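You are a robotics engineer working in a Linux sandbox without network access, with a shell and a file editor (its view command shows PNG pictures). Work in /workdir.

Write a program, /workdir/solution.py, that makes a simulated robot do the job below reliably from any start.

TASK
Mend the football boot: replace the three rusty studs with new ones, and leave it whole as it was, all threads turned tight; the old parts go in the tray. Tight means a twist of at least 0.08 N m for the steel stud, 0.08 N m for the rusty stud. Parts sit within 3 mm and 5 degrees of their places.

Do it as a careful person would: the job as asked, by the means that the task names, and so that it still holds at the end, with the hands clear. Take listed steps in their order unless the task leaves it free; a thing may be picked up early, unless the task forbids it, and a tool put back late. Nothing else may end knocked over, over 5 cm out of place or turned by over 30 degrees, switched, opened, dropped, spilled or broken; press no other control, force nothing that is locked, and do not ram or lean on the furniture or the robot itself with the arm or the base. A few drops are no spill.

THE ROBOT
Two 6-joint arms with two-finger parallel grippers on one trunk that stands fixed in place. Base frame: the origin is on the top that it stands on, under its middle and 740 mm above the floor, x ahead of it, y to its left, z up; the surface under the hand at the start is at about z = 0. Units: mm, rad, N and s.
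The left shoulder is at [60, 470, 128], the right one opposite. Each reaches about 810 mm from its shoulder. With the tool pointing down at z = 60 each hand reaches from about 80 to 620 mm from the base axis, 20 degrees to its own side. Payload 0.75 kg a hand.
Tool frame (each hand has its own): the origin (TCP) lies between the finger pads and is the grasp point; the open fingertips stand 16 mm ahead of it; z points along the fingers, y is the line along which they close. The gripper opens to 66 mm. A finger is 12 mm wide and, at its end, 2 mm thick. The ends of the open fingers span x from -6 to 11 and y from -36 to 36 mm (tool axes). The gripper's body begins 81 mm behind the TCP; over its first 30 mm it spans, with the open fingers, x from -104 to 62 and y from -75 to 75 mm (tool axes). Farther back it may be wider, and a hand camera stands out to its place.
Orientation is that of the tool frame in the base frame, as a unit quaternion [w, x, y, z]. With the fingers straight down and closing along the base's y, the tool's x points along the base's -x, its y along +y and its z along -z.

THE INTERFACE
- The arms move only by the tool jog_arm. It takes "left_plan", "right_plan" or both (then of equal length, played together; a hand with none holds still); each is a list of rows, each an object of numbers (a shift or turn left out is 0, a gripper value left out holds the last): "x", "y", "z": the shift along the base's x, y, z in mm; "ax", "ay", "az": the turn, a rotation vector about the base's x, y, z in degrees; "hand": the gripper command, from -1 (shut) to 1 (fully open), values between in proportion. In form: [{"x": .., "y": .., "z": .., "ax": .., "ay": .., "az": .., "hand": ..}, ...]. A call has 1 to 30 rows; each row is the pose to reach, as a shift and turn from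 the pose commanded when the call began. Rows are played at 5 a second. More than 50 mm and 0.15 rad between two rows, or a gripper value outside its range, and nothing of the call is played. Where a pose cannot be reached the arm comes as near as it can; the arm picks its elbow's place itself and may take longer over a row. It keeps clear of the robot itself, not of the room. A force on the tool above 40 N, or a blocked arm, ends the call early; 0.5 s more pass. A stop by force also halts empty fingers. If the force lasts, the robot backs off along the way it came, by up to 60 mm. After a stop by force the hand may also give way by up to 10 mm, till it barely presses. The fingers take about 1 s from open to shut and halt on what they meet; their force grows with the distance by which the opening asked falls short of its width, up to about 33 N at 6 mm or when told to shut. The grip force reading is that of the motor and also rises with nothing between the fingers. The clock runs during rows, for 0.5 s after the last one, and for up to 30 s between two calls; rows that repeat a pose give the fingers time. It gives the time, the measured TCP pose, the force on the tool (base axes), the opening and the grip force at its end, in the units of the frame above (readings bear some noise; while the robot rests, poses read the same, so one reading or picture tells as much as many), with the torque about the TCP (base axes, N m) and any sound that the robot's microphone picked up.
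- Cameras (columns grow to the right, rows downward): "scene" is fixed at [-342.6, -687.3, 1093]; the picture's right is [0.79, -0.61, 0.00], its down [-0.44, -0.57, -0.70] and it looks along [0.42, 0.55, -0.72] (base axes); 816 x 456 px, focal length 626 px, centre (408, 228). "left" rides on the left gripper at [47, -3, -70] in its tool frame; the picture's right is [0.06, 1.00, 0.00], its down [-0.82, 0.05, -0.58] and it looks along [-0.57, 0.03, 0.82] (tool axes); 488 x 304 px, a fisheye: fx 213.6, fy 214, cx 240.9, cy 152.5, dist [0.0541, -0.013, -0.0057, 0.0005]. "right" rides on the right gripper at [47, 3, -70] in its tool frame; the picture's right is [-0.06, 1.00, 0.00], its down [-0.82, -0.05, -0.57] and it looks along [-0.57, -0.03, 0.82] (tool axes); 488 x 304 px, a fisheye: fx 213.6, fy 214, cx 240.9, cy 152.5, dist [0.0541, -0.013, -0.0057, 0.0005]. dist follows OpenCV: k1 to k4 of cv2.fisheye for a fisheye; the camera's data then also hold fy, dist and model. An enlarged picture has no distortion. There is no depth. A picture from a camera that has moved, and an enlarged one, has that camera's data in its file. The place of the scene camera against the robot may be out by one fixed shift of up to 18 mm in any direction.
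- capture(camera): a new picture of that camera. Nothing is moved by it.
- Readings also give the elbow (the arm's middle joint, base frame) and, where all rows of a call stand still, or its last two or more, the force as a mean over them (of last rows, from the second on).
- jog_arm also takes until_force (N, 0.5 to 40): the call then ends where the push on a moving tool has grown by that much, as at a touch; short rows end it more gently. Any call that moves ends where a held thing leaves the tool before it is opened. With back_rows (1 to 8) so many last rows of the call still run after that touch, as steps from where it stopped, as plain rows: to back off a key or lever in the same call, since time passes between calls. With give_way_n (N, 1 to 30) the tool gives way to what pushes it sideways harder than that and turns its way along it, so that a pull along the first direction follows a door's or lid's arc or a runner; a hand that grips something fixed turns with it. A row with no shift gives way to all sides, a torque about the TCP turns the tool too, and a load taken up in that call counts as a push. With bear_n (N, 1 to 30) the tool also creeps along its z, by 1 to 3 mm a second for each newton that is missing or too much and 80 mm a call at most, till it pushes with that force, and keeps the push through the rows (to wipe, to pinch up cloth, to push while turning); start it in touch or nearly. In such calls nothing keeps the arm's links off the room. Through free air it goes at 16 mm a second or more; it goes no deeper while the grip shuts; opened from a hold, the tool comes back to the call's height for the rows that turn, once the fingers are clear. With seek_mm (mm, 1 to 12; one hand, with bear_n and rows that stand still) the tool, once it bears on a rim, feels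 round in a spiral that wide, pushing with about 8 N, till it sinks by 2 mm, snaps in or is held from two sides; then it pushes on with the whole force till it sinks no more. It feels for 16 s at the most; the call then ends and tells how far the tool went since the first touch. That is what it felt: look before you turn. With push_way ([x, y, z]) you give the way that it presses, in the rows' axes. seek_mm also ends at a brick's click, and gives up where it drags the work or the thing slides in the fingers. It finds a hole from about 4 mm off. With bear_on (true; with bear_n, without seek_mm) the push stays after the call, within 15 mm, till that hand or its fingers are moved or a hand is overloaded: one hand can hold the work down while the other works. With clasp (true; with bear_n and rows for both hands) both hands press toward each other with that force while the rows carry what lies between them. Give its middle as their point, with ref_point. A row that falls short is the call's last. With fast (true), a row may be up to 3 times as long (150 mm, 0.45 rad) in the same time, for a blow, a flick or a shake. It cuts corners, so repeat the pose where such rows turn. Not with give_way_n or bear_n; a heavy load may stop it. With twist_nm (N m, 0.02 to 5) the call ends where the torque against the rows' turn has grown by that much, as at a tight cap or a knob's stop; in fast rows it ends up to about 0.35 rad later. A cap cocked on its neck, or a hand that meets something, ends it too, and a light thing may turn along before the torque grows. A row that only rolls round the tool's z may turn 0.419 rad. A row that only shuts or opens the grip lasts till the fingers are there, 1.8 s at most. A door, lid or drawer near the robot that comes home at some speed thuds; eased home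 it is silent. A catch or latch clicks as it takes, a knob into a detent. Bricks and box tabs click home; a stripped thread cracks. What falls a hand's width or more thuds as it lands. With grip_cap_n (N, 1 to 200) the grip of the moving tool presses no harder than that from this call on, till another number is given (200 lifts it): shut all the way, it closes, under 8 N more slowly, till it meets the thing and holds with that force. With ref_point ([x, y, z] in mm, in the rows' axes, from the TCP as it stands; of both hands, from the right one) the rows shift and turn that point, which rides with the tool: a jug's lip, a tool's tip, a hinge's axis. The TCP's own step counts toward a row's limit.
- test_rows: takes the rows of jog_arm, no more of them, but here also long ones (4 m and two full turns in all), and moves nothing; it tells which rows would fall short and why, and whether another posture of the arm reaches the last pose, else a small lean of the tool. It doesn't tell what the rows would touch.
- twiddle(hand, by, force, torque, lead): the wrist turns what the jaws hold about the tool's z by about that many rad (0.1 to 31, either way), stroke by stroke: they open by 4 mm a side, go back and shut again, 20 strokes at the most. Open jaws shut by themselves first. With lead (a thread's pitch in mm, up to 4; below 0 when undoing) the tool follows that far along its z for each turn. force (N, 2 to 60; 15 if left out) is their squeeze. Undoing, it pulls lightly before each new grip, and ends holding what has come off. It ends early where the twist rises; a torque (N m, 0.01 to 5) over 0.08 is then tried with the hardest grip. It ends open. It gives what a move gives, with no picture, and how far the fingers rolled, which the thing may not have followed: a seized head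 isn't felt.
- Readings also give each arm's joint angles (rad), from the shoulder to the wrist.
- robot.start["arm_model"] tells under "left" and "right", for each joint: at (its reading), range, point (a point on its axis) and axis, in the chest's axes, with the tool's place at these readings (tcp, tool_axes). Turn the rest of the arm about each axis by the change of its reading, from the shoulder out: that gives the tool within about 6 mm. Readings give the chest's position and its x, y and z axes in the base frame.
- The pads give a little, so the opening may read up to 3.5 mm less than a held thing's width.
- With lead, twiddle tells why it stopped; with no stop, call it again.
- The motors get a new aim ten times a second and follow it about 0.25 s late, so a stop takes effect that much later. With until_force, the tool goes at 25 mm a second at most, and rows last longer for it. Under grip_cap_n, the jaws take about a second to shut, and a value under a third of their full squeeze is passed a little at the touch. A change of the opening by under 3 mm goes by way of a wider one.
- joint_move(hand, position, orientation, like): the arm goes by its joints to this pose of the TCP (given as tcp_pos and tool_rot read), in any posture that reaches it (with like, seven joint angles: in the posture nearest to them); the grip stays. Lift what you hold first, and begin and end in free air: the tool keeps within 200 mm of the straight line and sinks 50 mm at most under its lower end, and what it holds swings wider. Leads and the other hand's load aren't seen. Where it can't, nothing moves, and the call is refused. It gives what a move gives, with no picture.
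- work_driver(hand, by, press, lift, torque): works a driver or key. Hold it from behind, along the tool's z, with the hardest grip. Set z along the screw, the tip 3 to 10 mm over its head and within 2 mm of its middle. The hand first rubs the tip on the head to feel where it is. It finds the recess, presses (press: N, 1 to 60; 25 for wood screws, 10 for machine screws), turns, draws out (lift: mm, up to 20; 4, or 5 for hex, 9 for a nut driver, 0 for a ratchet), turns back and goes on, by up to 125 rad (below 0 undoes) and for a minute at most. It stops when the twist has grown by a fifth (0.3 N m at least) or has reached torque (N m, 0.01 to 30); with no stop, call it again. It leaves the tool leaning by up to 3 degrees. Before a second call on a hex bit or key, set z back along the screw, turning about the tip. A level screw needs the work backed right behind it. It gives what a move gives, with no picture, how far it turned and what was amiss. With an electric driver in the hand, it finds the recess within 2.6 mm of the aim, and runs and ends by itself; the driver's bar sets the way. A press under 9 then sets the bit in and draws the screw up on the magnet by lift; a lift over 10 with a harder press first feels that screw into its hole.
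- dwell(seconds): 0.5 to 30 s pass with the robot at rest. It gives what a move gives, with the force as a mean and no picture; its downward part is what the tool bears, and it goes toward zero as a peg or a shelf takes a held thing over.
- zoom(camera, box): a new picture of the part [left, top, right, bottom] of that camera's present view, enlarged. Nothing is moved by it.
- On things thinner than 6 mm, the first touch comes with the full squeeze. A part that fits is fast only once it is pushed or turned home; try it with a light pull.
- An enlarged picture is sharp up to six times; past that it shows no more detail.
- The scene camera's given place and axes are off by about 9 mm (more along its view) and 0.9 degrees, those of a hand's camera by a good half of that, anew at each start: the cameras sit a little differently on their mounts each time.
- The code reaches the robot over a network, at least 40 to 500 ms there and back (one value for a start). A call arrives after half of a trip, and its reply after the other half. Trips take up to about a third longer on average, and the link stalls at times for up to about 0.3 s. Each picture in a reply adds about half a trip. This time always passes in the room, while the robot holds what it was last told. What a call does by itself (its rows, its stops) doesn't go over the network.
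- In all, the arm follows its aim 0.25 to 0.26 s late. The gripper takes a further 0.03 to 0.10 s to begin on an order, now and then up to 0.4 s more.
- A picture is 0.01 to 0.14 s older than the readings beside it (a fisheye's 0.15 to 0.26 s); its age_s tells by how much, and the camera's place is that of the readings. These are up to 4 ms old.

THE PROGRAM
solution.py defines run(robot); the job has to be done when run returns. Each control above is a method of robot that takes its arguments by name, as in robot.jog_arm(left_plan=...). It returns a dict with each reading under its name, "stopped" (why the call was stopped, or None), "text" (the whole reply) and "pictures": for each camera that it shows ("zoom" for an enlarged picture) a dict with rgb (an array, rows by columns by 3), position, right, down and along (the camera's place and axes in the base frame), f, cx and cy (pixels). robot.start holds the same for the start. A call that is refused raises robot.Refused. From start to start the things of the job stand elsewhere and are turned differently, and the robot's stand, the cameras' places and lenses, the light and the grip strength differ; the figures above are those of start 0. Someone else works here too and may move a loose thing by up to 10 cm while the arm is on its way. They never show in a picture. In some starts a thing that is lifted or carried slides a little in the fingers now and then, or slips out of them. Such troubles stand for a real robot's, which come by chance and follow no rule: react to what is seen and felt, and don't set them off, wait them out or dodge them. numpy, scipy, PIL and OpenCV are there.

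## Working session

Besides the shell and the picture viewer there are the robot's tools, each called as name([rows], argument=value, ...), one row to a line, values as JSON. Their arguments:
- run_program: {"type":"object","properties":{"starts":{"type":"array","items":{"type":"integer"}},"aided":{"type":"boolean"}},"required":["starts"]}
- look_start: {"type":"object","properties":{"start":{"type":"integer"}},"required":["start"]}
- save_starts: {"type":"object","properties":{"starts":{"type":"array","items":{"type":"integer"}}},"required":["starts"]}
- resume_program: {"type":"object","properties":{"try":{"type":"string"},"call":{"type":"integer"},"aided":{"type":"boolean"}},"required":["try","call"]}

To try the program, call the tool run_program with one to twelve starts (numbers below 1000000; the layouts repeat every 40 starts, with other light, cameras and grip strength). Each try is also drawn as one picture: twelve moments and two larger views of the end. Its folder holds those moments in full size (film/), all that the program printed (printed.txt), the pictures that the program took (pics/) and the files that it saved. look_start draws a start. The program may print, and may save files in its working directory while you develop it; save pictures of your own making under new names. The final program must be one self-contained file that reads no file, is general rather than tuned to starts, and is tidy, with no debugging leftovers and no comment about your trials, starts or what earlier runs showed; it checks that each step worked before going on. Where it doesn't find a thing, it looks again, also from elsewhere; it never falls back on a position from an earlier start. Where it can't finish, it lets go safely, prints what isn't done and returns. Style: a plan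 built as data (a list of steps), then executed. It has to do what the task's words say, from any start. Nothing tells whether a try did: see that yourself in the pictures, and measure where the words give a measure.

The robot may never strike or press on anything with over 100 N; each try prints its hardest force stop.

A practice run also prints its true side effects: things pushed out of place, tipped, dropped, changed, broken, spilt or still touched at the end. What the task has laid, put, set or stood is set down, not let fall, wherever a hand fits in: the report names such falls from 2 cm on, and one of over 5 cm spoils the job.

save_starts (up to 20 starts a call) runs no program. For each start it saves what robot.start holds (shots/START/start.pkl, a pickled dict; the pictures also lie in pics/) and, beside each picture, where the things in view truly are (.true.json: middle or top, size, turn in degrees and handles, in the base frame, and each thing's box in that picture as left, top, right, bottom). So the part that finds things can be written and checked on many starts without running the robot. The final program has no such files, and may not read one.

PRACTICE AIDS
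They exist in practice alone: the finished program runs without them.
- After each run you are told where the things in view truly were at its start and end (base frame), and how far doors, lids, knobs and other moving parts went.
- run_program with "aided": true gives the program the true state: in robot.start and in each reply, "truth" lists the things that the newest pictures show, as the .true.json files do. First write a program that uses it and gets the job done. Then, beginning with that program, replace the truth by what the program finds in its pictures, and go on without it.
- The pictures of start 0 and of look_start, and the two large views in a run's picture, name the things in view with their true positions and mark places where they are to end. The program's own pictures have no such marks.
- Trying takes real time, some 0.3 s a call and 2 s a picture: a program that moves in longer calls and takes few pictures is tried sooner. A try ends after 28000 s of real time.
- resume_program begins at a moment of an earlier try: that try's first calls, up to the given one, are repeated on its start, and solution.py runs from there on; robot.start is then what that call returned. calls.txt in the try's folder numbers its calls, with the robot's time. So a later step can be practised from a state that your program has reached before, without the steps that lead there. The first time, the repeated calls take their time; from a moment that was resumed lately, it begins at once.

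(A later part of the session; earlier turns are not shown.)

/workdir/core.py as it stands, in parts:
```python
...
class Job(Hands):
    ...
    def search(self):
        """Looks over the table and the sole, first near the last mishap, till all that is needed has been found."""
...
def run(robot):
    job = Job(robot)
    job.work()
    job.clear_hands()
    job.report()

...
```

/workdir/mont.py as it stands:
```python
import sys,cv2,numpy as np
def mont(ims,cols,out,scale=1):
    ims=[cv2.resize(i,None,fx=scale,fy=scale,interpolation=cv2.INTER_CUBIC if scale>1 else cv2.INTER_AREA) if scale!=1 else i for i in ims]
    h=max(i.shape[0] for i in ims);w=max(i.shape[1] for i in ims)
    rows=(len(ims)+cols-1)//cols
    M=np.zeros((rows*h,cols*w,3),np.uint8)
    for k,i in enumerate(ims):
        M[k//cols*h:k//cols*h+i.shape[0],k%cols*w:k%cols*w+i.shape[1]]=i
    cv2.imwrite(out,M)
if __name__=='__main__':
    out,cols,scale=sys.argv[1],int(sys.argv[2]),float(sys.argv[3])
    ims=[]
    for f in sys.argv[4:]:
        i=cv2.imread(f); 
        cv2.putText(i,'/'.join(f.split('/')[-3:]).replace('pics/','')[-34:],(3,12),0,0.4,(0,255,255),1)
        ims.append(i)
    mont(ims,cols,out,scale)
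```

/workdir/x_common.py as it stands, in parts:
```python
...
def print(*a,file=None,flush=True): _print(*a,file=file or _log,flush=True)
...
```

run_program(starts=[1246,1369,1656,1943,2107,2189], aided=true)

```text
start 1246: the program ran to its end; ended at 912 s after 630 calls; force stops 0; side effects: none; picture: runs/053_start1246/film.png
truly, at the start (base frame, mm): steel stud middle [219.0, 60.0, 164.0], turned -90.0 degrees; steel stud middle [178.0, -231.0, 13.0], turned -108.0 degrees; steel stud middle [151.0, -32.0, 13.0], turned 135.0 degrees; steel stud middle [268.0, -75.0, 164.0], turned -90.0 degrees; steel stud middle [218.0, -130.0, 164.0], turned -90.0 degrees; steel stud middle [134.0, -183.0, 13.0], turned -170.0 degrees; rusty stud middle [261.0, 60.0, 164.0], turned -90.0 degrees; rusty stud middle [213.0, -75.0, 164.0], turned -90.0 degrees; rusty stud middle [267.0, -130.0, 164.0], turned -90.0 degrees; scrap tray top [302.0, 175.0, 4.0], turned 6.0 degrees; leaflet middle [491.0, -173.0, 133.0], turned -108.0 degrees; tray middle [302.0, 175.0, 14.0], turned 6.0 degrees
truly, at the end (base frame, mm): steel stud middle [219.0, 60.0, 164.0], turned -90.0 degrees; steel stud middle [267.0, -130.0, 164.0], turned 72.0 degrees; steel stud middle [261.0, 60.0, 164.0], turned -80.0 degrees; steel stud middle [268.0, -75.0, 164.0], turned -90.0 degrees; steel stud middle [218.0, -130.0, 164.0], turned -90.0 degrees; steel stud middle [213.0, -75.0, 164.0], turned -165.0 degrees; rusty stud middle [287.0, 156.0, 17.0], turned -16.0 degrees; rusty stud middle [297.0, 193.0, 14.0], turned 15.0 degrees; rusty stud middle [324.0, 178.0, 14.0], turned 178.0 degrees; scrap tray top [301.0, 177.0, 4.0], turned 6.0 degrees; leaflet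 middle [491.0, -173.0, 133.0], turned -108.0 degrees; tray middle [301.0, 177.0, 14.0], turned 6.0 degrees
Done: the new studs are tight, the old ones in the tray

start 1369: the program ran to its end; ended at 1044 s after 684 calls; force stops 0; side effects: none; picture: runs/053_start1369/film.png
truly, at the start (base frame, mm): steel stud middle [219.0, 60.0, 164.0], turned -90.0 degrees; steel stud middle [115.0, -173.0, 13.0], turned -90.0 degrees; steel stud middle [357.0, -82.0, 13.0], turned -142.0 degrees; steel stud middle [268.0, -75.0, 164.0], turned -90.0 degrees; steel stud middle [218.0, -130.0, 164.0], turned -90.0 degrees; steel stud middle [201.0, -165.0, 13.0], turned -178.0 degrees; rusty stud middle [261.0, 60.0, 164.0], turned -90.0 degrees; rusty stud middle [213.0, -75.0, 164.0], turned -90.0 degrees; rusty stud middle [267.0, -130.0, 164.0], turned -90.0 degrees; scrap tray top [205.0, 170.0, 4.0], turned 37.0 degrees; tray middle [205.0, 170.0, 14.0], turned 37.0 degrees; leaflet middle [478.0, -400.0, 133.0], turned -82.0 degrees
truly, at the end (base frame, mm): steel stud middle [219.0, 60.0, 164.0], turned -90.0 degrees; steel stud middle [213.0, -75.0, 164.0], turned 67.0 degrees; steel stud middle [267.0, -130.0, 164.0], turned 166.0 degrees; steel stud middle [268.0, -75.0, 164.0], turned -90.0 degrees; steel stud middle [218.0, -130.0, 164.0], turned -90.0 degrees; steel stud middle [261.0, 60.0, 164.0], turned 70.0 degrees; rusty stud middle [191.0, 167.0, 14.0], turned 160.0 degrees; rusty stud middle [222.0, 162.0, 14.0], turned -120.0 degrees; rusty stud middle [197.0, 201.0, 14.0], turned -136.0 degrees; scrap tray top [205.0, 170.0, 4.0], turned 37.0 degrees; leaflet middle [478.0, -400.0, 133.0], turned -82.0 degrees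; tray middle [205.0, 170.0, 14.0], turned 37.0 degrees
Planning anew: a stud is not where it was
Planning anew: the right arm finds no free way
Done: the new studs are tight, the old ones in the tray

start 1656: the program ran to its end; ended at 1080 s after 662 calls; force stops 1, the hardest at 40 N; side effects: none; picture: runs/053_start1656/film.png
truly, at the start (base frame, mm): steel stud middle [219.0, 160.0, 164.0], turned -90.0 degrees; steel stud middle [151.0, -305.0, 13.0], turned -116.0 degrees; steel stud middle [171.0, -265.0, 13.0], turned -37.0 degrees; steel stud middle [268.0, 25.0, 164.0], turned -90.0 degrees; steel stud middle [218.0, -30.0, 164.0], turned -90.0 degrees; steel stud middle [347.0, -108.0, 13.0], turned -70.0 degrees; rusty stud middle [261.0, 160.0, 164.0], turned -90.0 degrees; rusty stud middle [213.0, 25.0, 164.0], turned -90.0 degrees; rusty stud middle [267.0, -30.0, 164.0], turned -90.0 degrees; scrap tray top [230.0, 341.0, 4.0], turned -113.0 degrees; tray middle [230.0, 341.0, 14.0], turned -113.0 degrees; leaflet middle [508.0, -213.0, 133.0], turned -81.0 degrees
truly, at the end (base frame, mm): steel stud middle [219.0, 160.0, 164.0], turned -90.0 degrees; steel stud middle [267.0, -30.0, 164.0], turned 138.0 degrees; steel stud middle [261.0, 160.0, 164.0], turned 62.0 degrees; steel stud middle [268.0, 25.0, 164.0], turned -90.0 degrees; steel stud middle [218.0, -30.0, 164.0], turned -90.0 degrees; steel stud middle [213.0, 25.0, 164.0], turned -175.0 degrees; rusty stud middle [241.0, 372.0, 17.0], turned -53.0 degrees; rusty stud middle [241.0, 322.0, 17.0], turned -128.0 degrees; rusty stud middle [217.0, 355.0, 14.0], turned 54.0 degrees; scrap tray top [230.0, 341.0, 4.0], turned -113.0 degrees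; tray middle [230.0, 341.0, 14.0], turned -113.0 degrees; leaflet middle [508.0, -213.0, 133.0], turned -81.0 degrees
Done: the new studs are tight, the old ones in the tray

start 1943: the program ran to its end; ended at 999 s after 595 calls; force stops 0; side effects: none; picture: runs/053_start1943/film.png
truly, at the start (base frame, mm): steel stud middle [269.0, 60.0, 164.0], turned -90.0 degrees; steel stud middle [194.0, -224.0, 13.0], turned 20.0 degrees; steel stud middle [234.0, -283.0, 13.0], turned -36.0 degrees; steel stud middle [318.0, -75.0, 164.0], turned -90.0 degrees; steel stud middle [268.0, -130.0, 164.0], turned -90.0 degrees; steel stud middle [372.0, -417.0, 10.0], turned -1.0 degrees; rusty stud middle [311.0, 60.0, 164.0], turned -90.0 degrees; rusty stud middle [263.0, -75.0, 164.0], turned -90.0 degrees; rusty stud middle [317.0, -130.0, 164.0], turned -90.0 degrees; scrap tray top [151.0, 25.0, 4.0], turned 108.0 degrees; leaflet middle [574.0, -300.0, 133.0], turned -82.0 degrees; tray middle [151.0, 25.0, 14.0], turned 108.0 degrees
truly, at the end (base frame, mm): steel stud middle [269.0, 60.0, 164.0], turned -90.0 degrees; steel stud middle [317.0, -130.0, 164.0], turned -149.0 degrees; steel stud middle [311.0, 60.0, 164.0], turned 20.0 degrees; steel stud middle [318.0, -75.0, 164.0], turned -90.0 degrees; steel stud middle [268.0, -130.0, 164.0], turned -90.0 degrees; steel stud middle [263.0, -75.0, 164.0], turned 78.0 degrees; rusty stud middle [161.0, -8.0, 17.0], turned 160.0 degrees; rusty stud middle [140.0, 57.0, 17.0], turned -130.0 degrees; rusty stud middle [150.0, 24.0, 17.0], turned 166.0 degrees; scrap tray top [151.0, 25.0, 4.0], turned 108.0 degrees; leaflet middle [574.0, -300.0, 133.0], turned -82.0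 degrees
Done: the new studs are tight, the old ones in the tray

start 2107: the program ran to its end; ended at 1216 s after 678 calls; force stops 0; side effects: none; picture: runs/053_start2107/film.png
truly, at the start (base frame, mm): steel stud middle [269.0, 10.0, 164.0], turned -90.0 degrees; steel stud middle [225.0, -394.0, 13.0], turned 62.0 degrees; steel stud middle [394.0, -238.0, 13.0], turned 143.0 degrees; steel stud middle [318.0, -125.0, 164.0], turned -90.0 degrees; steel stud middle [268.0, -180.0, 164.0], turned -90.0 degrees; steel stud middle [428.0, -312.0, 10.0], turned -32.0 degrees; rusty stud middle [311.0, 10.0, 164.0], turned -90.0 degrees; rusty stud middle [263.0, -125.0, 164.0], turned -90.0 degrees; rusty stud middle [317.0, -180.0, 164.0], turned -90.0 degrees; scrap tray top [402.0, 207.0, 4.0], turned -95.0 degrees; leaflet middle [563.0, -293.0, 133.0], turned -80.0 degrees; tray middle [402.0, 207.0, 14.0], turned -95.0 degrees
truly, at the end (base frame, mm): steel stud middle [269.0, 10.0, 164.0], turned -90.0 degrees; steel stud middle [317.0, -180.0, 164.0], turned 48.0 degrees; steel stud middle [311.0, 10.0, 164.0], turned 61.0 degrees; steel stud middle [318.0, -125.0, 164.0], turned -90.0 degrees; steel stud middle [268.0, -180.0, 164.0], turned -90.0 degrees; steel stud middle [263.0, -125.0, 164.0], turned 39.0 degrees; rusty stud middle [405.0, 243.0, 17.0], turned -17.0 degrees; rusty stud middle [403.0, 209.0, 15.0], turned 25.0 degrees; rusty stud middle [399.0, 175.0, 15.0], turned -31.0 degrees; scrap tray top [402.0, 207.0, 4.0], turned -95.0 degrees; leaflet middle [563.0, -293.0, 133.0], turned -80.0 degrees; tray middle [402.0, 207.0, 14.0], turned -95.0 degrees
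Done: the new studs are tight, the old ones in the tray

start 2189: the program ran to its end; ended at 1246 s after 665 calls; force stops 0; side effects: none; picture: runs/053_start2189/film.png
truly, at the start (base frame, mm): steel stud middle [169.0, 110.0, 164.0], turned -90.0 degrees; steel stud middle [275.0, 2.0, 13.0], turned -81.0 degrees; steel stud middle [174.0, -363.0, 13.0], turned -168.0 degrees; steel stud middle [218.0, -25.0, 164.0], turned -90.0 degrees; steel stud middle [168.0, -80.0, 164.0], turned -90.0 degrees; steel stud middle [212.0, -362.0, 9.0], turned -179.0 degrees; rusty stud middle [211.0, 110.0, 164.0], turned -90.0 degrees; rusty stud middle [163.0, -25.0, 164.0], turned -90.0 degrees; rusty stud middle [217.0, -80.0, 164.0], turned -90.0 degrees; scrap tray top [124.0, 244.0, 4.0], turned -57.0 degrees; leaflet middle [453.0, -316.0, 133.0], turned -104.0 degrees; tray middle [124.0, 244.0, 14.0], turned -57.0 degrees
truly, at the end (base frame, mm): steel stud middle [169.0, 110.0, 164.0], turned -90.0 degrees; steel stud middle [211.0, 110.0, 164.0], turned 104.0 degrees; steel stud middle [163.0, -25.0, 164.0], turned -56.0 degrees; steel stud middle [218.0, -25.0, 164.0], turned -90.0 degrees; steel stud middle [168.0, -80.0, 164.0], turned -90.0 degrees; steel stud middle [217.0, -80.0, 164.0], turned 1.0 degrees; rusty stud middle [136.0, 233.0, 14.0], turned 35.0 degrees; rusty stud middle [130.0, 274.0, 14.0], turned -134.0 degrees; rusty stud middle [94.0, 281.0, 15.0], turned 53.0 degrees; scrap tray top [124.0, 243.0, 4.0], turned -57.0 degrees; leaflet middle [453.0, -316.0, 133.0], turned -104.0 degrees; tray middle [124.0, 243.0, 14.0], turned -57.0 degrees
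Planning anew: the stud has slipped out of the fingers
Done: the new studs are tight, the old ones in the tray
```

```bash
cd /workdir && cp final_a.py solution.py; grep -n -B14 -A12 "TROUBLE" runs/053_start2189/log.txt | cut -c1-230; grep -B6 -A3 TROUBLE runs/053_start1369/log.txt | cut -c1-200; grep -B3 -A3 '   !' runs/053_start1656/log.txt | cut -c1-200
```

```text
172-465 t888 r at eased in [0.4 0.8 0.2] q7 -2.80 w 31.4 F [0.8 2.1 1. ] Mz -0.00 [('s', [163.0, -25.0, 169.0], -54.0, 0)]
173-508 t972 r at rolled [-0.9  0.7 -2. ] q7 1.34 w 17.5 F [-0.9  0.6  0.3] Mz -0.06 [('s', [163.0, -25.0, 164.0], -31.0, 0)]
174-516 t986 r at rolled [-2.   0.5  1.4] q7 -1.82 w 17.4 F [-0.6 -2.1  0.1] Mz -0.15 [('s', [163.0, -25.0, 164.0], -56.0, 0)]
175-521 t992 r fix #77 0.86 [ 0.2 -0.4  0.3  0.1 -0.1  0.1] [0.59, 0.43, 0.2, 0.17, 0.25, 0.08]
176-522 t992 r stud #78 0.84 [162.  -24.2 164.3] tilt 0.0 [('s', [163.0, -25.0, 164.0], -56.0, 0)]
177-522 t992 r height [0.  0.  0.3]
178-===== 522 t992 r step pick r [ 234. -378.   11.] -68
179-526 t1000 r stud #79 0.89 [ 234.9 -377.     8.9] tilt 89.9 [('s', [241.0, -376.0, 9.0], -123.0, 90)]
180-529 t1004 r stud #80 0.88 [ 234.9 -376.9    9.1] tilt 89.8 [('s', [241.0, -376.0, 9.0], -123.0, 90)]
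181-531 t1007 r at eased in [ 0.6 -0.1 -0.1] q7 -2.49 w 32.4 F [1.  0.2 0.6] Mz 0.02 [('s', [241.0, -376.0, 9.0], -123.0, 90)]
182-533 t1010 r at pulled [ 0.2 -0.4  8.8] q7 -2.48 w 17.7 F [ 0.3  0.4 -3.1] Mz 0.02 [('s', [241.0, -376.0, 18.0], -122.0, 90)]
183-536 t1013 r held #81 0.81 [ 235.5 -376.5   38.4] tilt 89.5 band [ 2.4 -0.3 11. ] slant -68.4 side -0.0 [('s', [242.0, -376.0, 39.0], -121.0, 90)]
184-===== 536 t1013 r step put_in r 1
185-   ! 538 jog_arm stopped in row 14 (right hand): the held thing left the tool; the commanded pose is now the measured one ['heard: thud']
186:539 t1024 r TROUBLE the stud has slipped out of the fingers
187-544 t1032 r fix #82 0.78 [-0.2  0.7  0.1 -0.1  0.1  0.1] [1.38, 1.48, 0.5, 0.36, 0.33, 0.16]
188-549 t1037 r fix #83 0.83 [-0.5  0.1 -0.  -0.  -0.1  0. ] [1.5, 1.19, 0.4, 0.28, 0.36, 0.11]
189-553 t1042 r fix #84 0.81 [-0.3  0.1  0.3 -0.2 -0.1  0.1] [1.21, 0.81, 0.28, 0.18, 0.29, 0.07]
190-558 t1052 r wide #85
191-558 t1052 r box tray 0.00 False
192-558 t1052 r box block 0.07 [ 200.1 -241.8    0. ]
193-559 t1052 r stud #86 0.83 [301.9 -49.6  11.7] tilt 113.9 [('s', [303.0, -48.0, 10.0], 166.0, 114)]
194-559 t1052 r plan pick r [302. -50.  12.] -78; put_in r 1; screw_in r 1
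195-===== 559 t1052 r step pick r [302. -50.  12.] -78
196-563 t1063 r stud #87 0.86 [300.9 -48.7   9.2] tilt 113.9 [('s', [303.0, -48.0, 10.0], 166.0, 114)]
197-566 t1066 r stud #88 0.88 [301.  -48.3   9.5] tilt 113.8 [('s', [303.0, -48.0, 10.0], 166.0, 114)]
198-568 t1070 r at eased in [ 0.4 -0.3 -0. ] q7 -2.12 w 31.9 F [-1.4 -1.1 -0.4] Mz -0.01 [('s', [303.0, -48.0, 10.0], 166.0, 114)]
428 t650 r fix #74 0.88 [ 0.1  0.2 -0.2 -0.1  0.1 -0. ] [1.06, 1.17, 0.71, 0.38, 0.42, 0.24]
429 t650 r stud #75 0.80 [ 270.  -128.3  164.6] tilt 0.0 [('s', [267.0, -130.0, 164.0], 166.0, 0)]
429 t650 r height [ 0.  -0.   0.6]
===== 429 t650 r step pick r [ 118. -172.   14.] 0
433 t656 r stud #76 0.11 [ 108.2 -171.2   14.7] tilt 0.0 []
434 t656 r stud #77 0.14 [ 108.6 -170.3   12.9] tilt 38.0 []
434 t656 r TROUBLE a stud is not where it was
440 t663 r wide #78
440 t663 r box tray 0.03 [166.6 146.9   0. ]
440 t663 r box block 0.44 [ 261.6 -306.     1. ]
--
474 t738 r stud #88 0.91 [ 204.5 -164.6   13.6] tilt 0.1 [('s', [201.0, -165.0, 13.0], -178.0, 0)]
477 t740 r stud #89 0.91 [ 204.4 -164.5   13.8] tilt 0.1 [('s', [201.0, -165.0, 13.0], -178.0, 0)]
479 t743 r at eased in [-0.1  0.2 -1. ] q7 1.01 w 32.2 F [ 0.2 -0.2 -0.1] Mz 0.06 [('s', [201.0, -165.0, 13.0], -178.0, 0)]
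481 t745 r at pulled [-0.9 -1.4  7.2] q7 1.08 w 17.3 F [-0.7  0.2 -3.1] Mz 0.03 [('s', [200.0, -167.0, 20.0], -178.0, 0)]
484 t747 r held #90 0.85 [ 204.3 -165.9   42.1] tilt 0.2 band [ 2.  -0.  10.2] slant -38.1 side 0.1 [('s', [201.0, -167.0, 42.0], -178.0, 0)]
===== 484 t747 r step put_in r 5
484 t747 r TROUBLE the right arm finds no free way
486 t753 r plan put_in r 5; screw_in l 5; pick r [ 112. -140.   12.] -78; put_in r 2; screw_in r 2
===== 486 t753 r step put_in r 5
491 t771 r held #91 0.84 [263.6  61.6 197.7] tilt 0.3 band [ 1.7 -0.  10.9] slant -38.1 side 0.1 [('s', [262.0, 60.0, 199.0], 87.0, 1)]
339 t576 r fix #61 0.91 [ 0.6 -0.1  0.5  0.1 -0.  -0.2] [1.84, 1.54, 0.52, 0.52, 0.69, 0.28]
342 t580 r held #62 0.82 [265.9 153.8 180. ] tilt 2.1 band [ 1.5  0.  12.5] slant -41.0 side -0.3 [('s', [264.0, 158.0, 179.0], 80.0, 2)]
343 t580 r fix #63 0.88 [ 0.  -0.6  0.2  0.1 -0.1 -0.2] [1.45, 1.09, 0.42, 0.41, 0.62, 0.24]
   ! 344 jog_arm stopped in row 4 (right hand): the force on the tool passed its limit at 40 N (the readings are from after the stop); the commanded pose is now the measured one []
346 t584 r at above [-0.  -0.3  0.6] q7 2.58 w 17.4 F [-2.4 -2.6 -2. ] Mz 0.04 [('s', [261.0, 160.0, 172.0], 77.0, 1)]
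347 t587 r at pressed [-0.4  0.3  1. ] q7 2.56 w 17.4 F [1.6 3.4 4.7] Mz -0.06 [('s', [261.0, 160.0, 169.0], 77.0, 0)]
350 t590 r yield [0.4 0.2 0.3]
```

```bash
cd /workdir && cat > t44.py <<'EOF'
import glob,re,json,os,sys
for d in sorted(glob.glob('runs/049_*')+glob.glob('runs/05[0-2]_*')):
    if 'slipped' not in open(d+'/printed.txt').read(): continue
    C=[l.split() for l in open(d+'/calls.txt') if l[0].isdigit()]
    pics=sorted(glob.glob(d+'/pics/*_zoom.png'),key=lambda f:int(os.path.basename(f).split('_')[0]))
    zs=[i for i,c in enumerate(C) if c[3]=='zoom']
    for i in range(len(C)-1):
        if C[i][3]==C[i+1][3]=='joint_move':
            k=sum(z<i for z in zs)
            print(d,C[i][:2],' '.join(c[3][:2] for c in C[i-8:i+6]),len(zs),len(pics),*[os.path.basename(p) for p in pics[k-1:k+2]])
EOF
python3 t44.py; grep -n "STUD_WIDTHS =\|BOSS_WIDTH =\|STUD_WIDTHS, " k_*.py
```

```text
runs/049_start1246 ['150', '237.4'] dw zo zo jo dw zo jo jo jo jo jo jo jo jo 116 116 174_zoom.png 185_zoom.png 186_zoom.png
runs/049_start1246 ['283', '409.9'] zo zo jo jo dw zo jo jo jo jo jo jo jo jo 116 116 317_zoom.png 328_zoom.png 329_zoom.png
runs/049_start1246 ['345', '507.7'] zo zo zo jo dw zo jo jo jo jo jo jo jo jo 116 116 383_zoom.png 394_zoom.png 395_zoom.png
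runs/049_start1246 ['438', '638.3'] jo jo jo jo jo jo jo jo jo jo jo jo jo jo 116 116 435_zoom.png 495_zoom.png 496_zoom.png
runs/049_start1246 ['468', '675.7'] jo jo jo jo jo dw zo jo jo jo jo jo dw zo 116 116 513_zoom.png 520_zoom.png 521_zoom.png
runs/049_start1246 ['562', '826.7'] jo jo jo jo jo jo jo jo jo jo jo jo jo jo 116 116 565_zoom.png 623_zoom.png 624_zoom.png
runs/049_start1246 ['593', '893.1'] jo jo dw zo zo jo jo jo jo jo jo jo jo jo 116 116 640_zoom.png 651_zoom.png 652_zoom.png
runs/049_start1246 ['685', '1023.0'] jo jo jo jo jo jo jo jo jo jo jo jo jo jo 116 116 690_zoom.png 750_zoom.png 751_zoom.png
runs/049_start1369 ['152', '243.9'] zo zo zo jo dw zo jo jo jo jo jo jo jo jo 114 114 177_zoom.png 188_zoom.png 189_zoom.png
runs/049_start1369 ['258', '399.9'] zo jo jo jo dw zo jo jo jo jo jo jo jo jo 114 114 292_zoom.png 302_zoom.png 303_zoom.png
runs/049_start1369 ['329', '504.9'] zo zo jo jo dw zo jo jo jo jo jo jo jo jo 114 114 367_zoom.png 378_zoom.png 379_zoom.png
runs/049_start1369 ['427', '656.4'] jo jo jo jo jo jo jo jo jo jo jo jo jo jo 114 114 424_zoom.png 485_zoom.png 486_zoom.png
runs/049_start1369 ['529', '793.2'] jo jo jo jo jo jo jo jo jo jo jo jo jo jo 114 114 529_zoom.png 590_zoom.png 591_zoom.png
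runs/049_start1369 ['556', '825.4'] zo jo jo jo jo dw zo jo jo jo jo jo jo dw 114 114 605_zoom.png 613_zoom.png 617_zoom.png
runs/049_start1369 ['665', '976.7'] jo jo jo jo jo jo jo jo jo jo jo jo jo jo 114 114 671_zoom.png 729_zoom.png 730_zoom.png
runs/049_start1410 ['121', '245.9'] zo jo jo jo dw zo jo jo jo jo jo jo jo jo 98 98 146_zoom.png 157_zoom.png 158_zoom.png
runs/049_start1410 ['216', '418.8'] zo jo jo jo dw zo jo jo jo jo jo jo jo jo 98 98 251_zoom.png 262_zoom.png 263_zoom.png
runs/049_start1410 ['283', '544.2'] zo zo jo jo dw zo jo jo jo jo jo jo jo jo 98 98 323_zoom.png 334_zoom.png 335_zoom.png
runs/049_start1410 ['382', '719.3'] jo jo jo jo jo jo jo jo jo jo jo jo jo jo 98 98 379_zoom.png 442_zoom.png 443_zoom.png
runs/049_start1410 ['411', '761.6'] jo jo jo jo jo dw zo jo jo jo jo jo dw zo 98 98 458_zoom.png 466_zoom.png 467_zoom.png
runs/049_start1410 ['513', '952.4'] jo jo jo jo jo jo jo jo jo jo jo jo jo jo 98 98 520_zoom.png 577_zoom.png 578_zoom.png
runs/049_start1410 ['622', '1151.9'] jo jo jo jo jo jo jo jo jo jo jo jo jo jo 98 98 631_zoom.png 691_zoom.png 692_zoom.png
runs/050_start1656 ['177', '300.9'] dw zo zo jo dw zo jo jo jo jo jo jo jo jo 101 101 206_zoom.png 216_zoom.png 217_zoom.png
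runs/050_start1656 ['245', '422.5'] zo zo jo jo dw zo jo jo jo jo jo jo jo jo 101 101 280_zoom.png 290_zoom.png 291_zoom.png
runs/050_start1656 ['310', '537.4'] zo zo zo jo dw zo jo jo jo jo jo jo jo jo 101 101 349_zoom.png 359_zoom.png 360_zoom.png
runs/050_start1656 ['338', '579.7'] jo jo jo jo jo dw zo jo jo jo jo jo dw zo 101 101 379_zoom.png 387_zoom.png 388_zoom.png
runs/050_start1656 ['434', '738.0'] jo jo jo jo jo jo jo jo jo jo jo jo jo jo 101 101 432_zoom.png 492_zoom.png 493_zoom.png
runs/050_start1656 ['535', '898.7'] jo jo jo jo jo jo jo jo jo jo jo jo jo jo 101 101 537_zoom.png 597_zoom.png 598_zoom.png
runs/050_start1656 ['637', '1056.1'] jo jo jo jo jo jo jo jo jo jo jo jo jo jo 101 101 640_zoom.png 703_zoom.png 704_zoom.png
runs/050_start1943 ['124', '224.3'] dw zo zo jo dw zo jo jo jo jo jo jo jo jo 100 100 148_zoom.png 159_zoom.png 160_zoom.png
runs/050_start1943 ['190', '343.6'] zo zo zo jo dw zo jo jo jo jo jo jo jo jo 100 100 221_zoom.png 232_zoom.png 233_zoom.png
runs/050_start1943 ['298', '508.3'] zo zo zo jo dw zo jo jo jo jo jo jo jo jo 100 100 337_zoom.png 347_zoom.png 348_zoom.png
runs/050_start1943 ['328', '554.9'] jo jo jo jo jo dw zo jo jo jo jo jo dw zo 100 100 369_zoom.png 376_zoom.png 377_zoom.png
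runs/050_start1943 ['432', '721.4'] jo jo jo jo jo jo jo jo jo jo jo jo jo jo 100 100 433_zoom.png 492_zoom.png 493_zoom.png
runs/050_start1943 ['527', '869.3'] jo jo jo jo jo jo jo jo jo jo jo jo jo jo 100 100 531_zoom.png 590_zoom.png 591_zoom.png
runs/050_start1943 ['625', '1024.3'] jo jo jo jo jo jo jo jo jo jo jo jo jo jo 100 100 630_zoom.png 691_zoom.png 692_zoom.png
runs/051_start2107 ['183', '359.8'] zo zo jo jo dw zo jo jo jo jo jo jo jo jo 111 111 212_zoom.png 223_zoom.png 224_zoom.png
runs/051_start2107 ['293', '548.2'] zo zo zo jo dw zo jo jo jo jo jo jo jo jo 111 111 330_zoom.png 340_zoom.png 341_zoom.png
runs/051_start2107 ['362', '678.4'] zo zo zo jo dw zo jo jo jo jo jo jo jo jo 111 111 402_zoom.png 413_zoom.png 414_zoom.png
runs/051_start2107 ['467', '852.9'] jo jo jo jo jo jo jo jo jo jo jo jo jo jo 111 111 465_zoom.png 528_zoom.png 529_zoom.png
runs/051_start2107 ['502', '903.9'] jo jo jo jo jo dw zo jo jo jo jo jo dw zo 111 111 549_zoom.png 556_zoom.png 557_zoom.png
runs/051_start2107 ['607', '1080.0'] jo jo jo jo jo jo jo jo jo jo jo jo jo jo 111 111 610_zoom.png 671_zoom.png 672_zoom.png
runs/051_start2107 ['699', '1233.5'] jo jo jo jo jo jo jo jo jo jo jo jo jo jo 111 111 706_zoom.png 765_zoom.png 766_zoom.png
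runs/051_start2189 ['140', '314.8'] dw zo zo jo dw zo jo jo jo jo jo jo jo jo 119 119 166_zoom.png 177_zoom.png 178_zoom.png
runs/051_start2189 ['250', '506.1'] zo zo zo jo dw zo jo jo jo jo jo jo jo jo 119 119 285_zoom.png 295_zoom.png 296_zoom.png
runs/051_start2189 ['318', '640.1'] zo jo jo jo dw zo jo jo jo jo jo jo jo jo 119 119 357_zoom.png 367_zoom.png 368_zoom.png
runs/051_start2189 ['457', '923.6'] jo jo jo jo jo jo jo jo jo jo jo jo jo jo 119 119 456_zoom.png 517_zoom.png 518_zoom.png
runs/051_start2189 ['485', '971.3'] zo jo jo jo jo dw zo jo jo jo jo jo dw zo 119 119 532_zoom.png 540_zoom.png 541_zoom.png
runs/051_start2189 ['588', '1152.8'] jo jo jo jo jo jo jo jo jo jo jo jo jo jo 119 119 591_zoom.png 652_zoom.png 653_zoom.png
runs/051_start2189 ['688', '1326.7'] jo jo jo jo jo jo jo jo jo jo jo jo jo jo 119 119 694_zoom.png 758_zoom.png 759_zoom.png
runs/051_start2230 ['123', '212.5'] dw zo zo jo dw zo jo jo jo jo jo jo jo jo 120 120 146_zoom.png 157_zoom.png 158_zoom.png
runs/051_start2230 ['228', '368.5'] zo zo jo jo dw zo jo jo jo jo jo jo jo jo 120 120 261_zoom.png 271_zoom.png 272_zoom.png
runs/051_start2230 ['332', '523.7'] zo jo jo jo dw zo jo jo jo jo jo jo jo jo 120 120 371_zoom.png 382_zoom.png 383_zoom.png
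runs/051_start2230 ['426', '656.2'] jo jo jo jo jo jo jo jo jo jo jo jo jo jo 120 120 424_zoom.png 484_zoom.png 485_zoom.png
runs/051_start2230 ['533', '799.1'] jo jo jo jo jo jo jo jo jo jo jo jo jo jo 120 120 523_zoom.png 595_zoom.png 596_zoom.png
runs/051_start2230 ['576', '866.1'] jo jo jo jo jo dw zo jo jo jo jo jo dw zo 120 120 626_zoom.png 633_zoom.png 634_zoom.png
runs/051_start2230 ['718', '1088.3'] jo jo jo jo jo jo jo jo jo jo jo jo jo jo 120 120 725_zoom.png 785_zoom.png 786_zoom.png
k_20_vision.py:14:STUD_WIDTHS = (15.0, 19.8)              # the opening reads between these on a stud's head
k_20_vision.py:15:BOSS_WIDTH = 19.3                       # and over this when the fingers shut hard on a socket's boss
```

```bash
cd /workdir && cat > t45.py <<'EOF'
import glob,re,numpy as np
np.set_printoptions(precision=2,suppress=True,linewidth=200)
R=[]
for f in sorted(glob.glob('runs/04[4-8]_start*/log.txt')+glob.glob('runs/053_start*/log.txt')):
    L=open(f).read().split('\n');seq=None
    for l in L:
        if 'step screw_in' in l: seq=[]
        elif l.startswith('====='): seq=None
        elif seq is not None and (' at eased' in l or ' at rolled' in l):
            m=re.search(r"q7 (\S+) w (\S+).*Mz (\S+) \[\('s', \[.*?, .*?, (.*?)\], (.*?),",l)
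            if m: seq.append([float(x) for x in m.groups()])
        elif seq and ' height ' in l and len(seq)>1:
            R.append((f,(seq[-1][4]-seq[0][4]+180)%360-180,-seq[-1][2],(seq[-1][4]-seq[-2][4]+180)%360-180,seq[0][3],seq[-1][1]))
A=np.array([r[1:] for r in R]);print(len(A))
print('entry->end yaw',np.percentile(A[:,0],[0,5,25,50,75,95,100]))
print('twist',np.percentile(A[:,1],[0,5,25,50,75,95,100]))
print('last turn',np.percentile(A[:,2],[0,5,25,50,75,95,100]))
for r in sorted(R,key=lambda r:r[2])[:14]: print(r)
EOF
python3 t45.py
```

```text
170
entry->end yaw [-72.   -17.55 -16.   -14.    -1.     1.     6.  ]
twist [0.13 0.16 0.21 0.25 0.28 0.32 0.36]
last turn [-26. -24. -21. -18. -16. -11.   0.]
('runs/053_start1369/log.txt', 0.0, 0.13, -22.0, 169.0, 17.3)
('runs/047_start314/log.txt', -14.0, 0.15, -16.0, 169.0, 17.8)
('runs/047_start314/log.txt', 2.0, 0.15, -25.0, 169.0, 17.4)
('runs/048_start434/log.txt', 0.0, 0.15, -22.0, 169.0, 17.6)
('runs/053_start2189/log.txt', -2.0, 0.15, -25.0, 169.0, 17.4)
('runs/044_start107/log.txt', -19.0, 0.16, -15.0, 169.0, 17.5)
('runs/044_start108/log.txt', -15.0, 0.16, -23.0, 169.0, 17.4)
('runs/044_start137/log.txt', -1.0, 0.16, -15.0, 169.0, 17.5)
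('runs/045_start113/log.txt', -16.0, 0.16, -25.0, 169.0, 17.5)
('runs/046_start160/log.txt', -16.0, 0.16, -22.0, 169.0, 17.7)
('runs/044_start109/log.txt', 0.0, 0.17, -18.0, 169.0, 17.6)
('runs/044_start94/log.txt', -16.0, 0.17, -21.0, 169.0, 17.3)
('runs/044_start99/log.txt', 0.0, 0.17, -25.0, 169.0, 17.5)
('runs/045_start100/log.txt', -15.0, 0.17, -21.0, 169.0, 17.9)
```

```bash
cd /workdir && python3 - <<'EOF'
import subprocess
L=[('049_start1246',513,520),('049_start1369',605,613),('049_start1410',458,466),('050_start1656',379,387),('050_start1943',369,376),('051_start2107',549,556),('051_start2189',532,540),('051_start2230',626,633)]
f=[f'runs/{d}/pics/{n}_zoom.png' for d,a,b in L for n in (a,)]+[f'runs/{d}/pics/{n}_zoom.png' for d,a,b in L for n in (b,)]
subprocess.run(['python3','mont.py','m.png','8','0.4']+f)
EOF
cat >> t45.py <<'EOF'
print([r for r in R if r[1]<-22 or -11<r[1]<-4 or r[1]>4])
EOF
python3 t45.py | tail -1
```

```text
[('runs/046_start160/log.txt', 5.0, 0.24, -18.0, 169.0, 17.4), ('runs/053_start1656/log.txt', 6.0, 0.32, -14.0, 169.0, 17.6), ('runs/053_start2107/log.txt', -72.0, 0.28, -5.0, 169.0, 17.6)]
```

View /workdir/m.png

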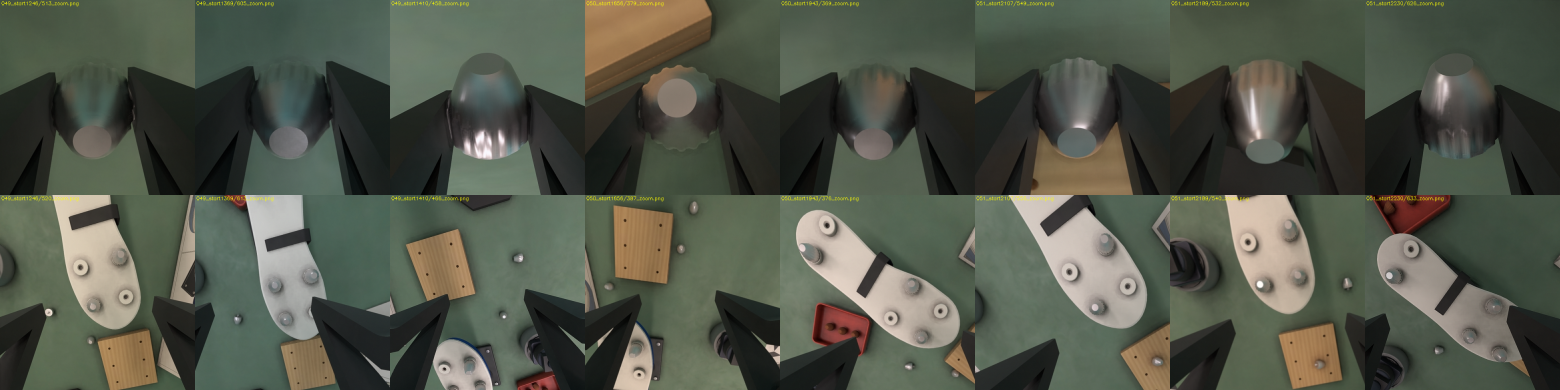

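```bash
cd /workdir && cmp final_a.py solution.py && echo same && python3 -m py_compile solution.py && echo compiles && wc -l solution.py && grep -nE "open\(|truth|pickle|imwrite|imread|\.save\(" solution.py | head
```

```text
same
compiles
2200 solution.py
```

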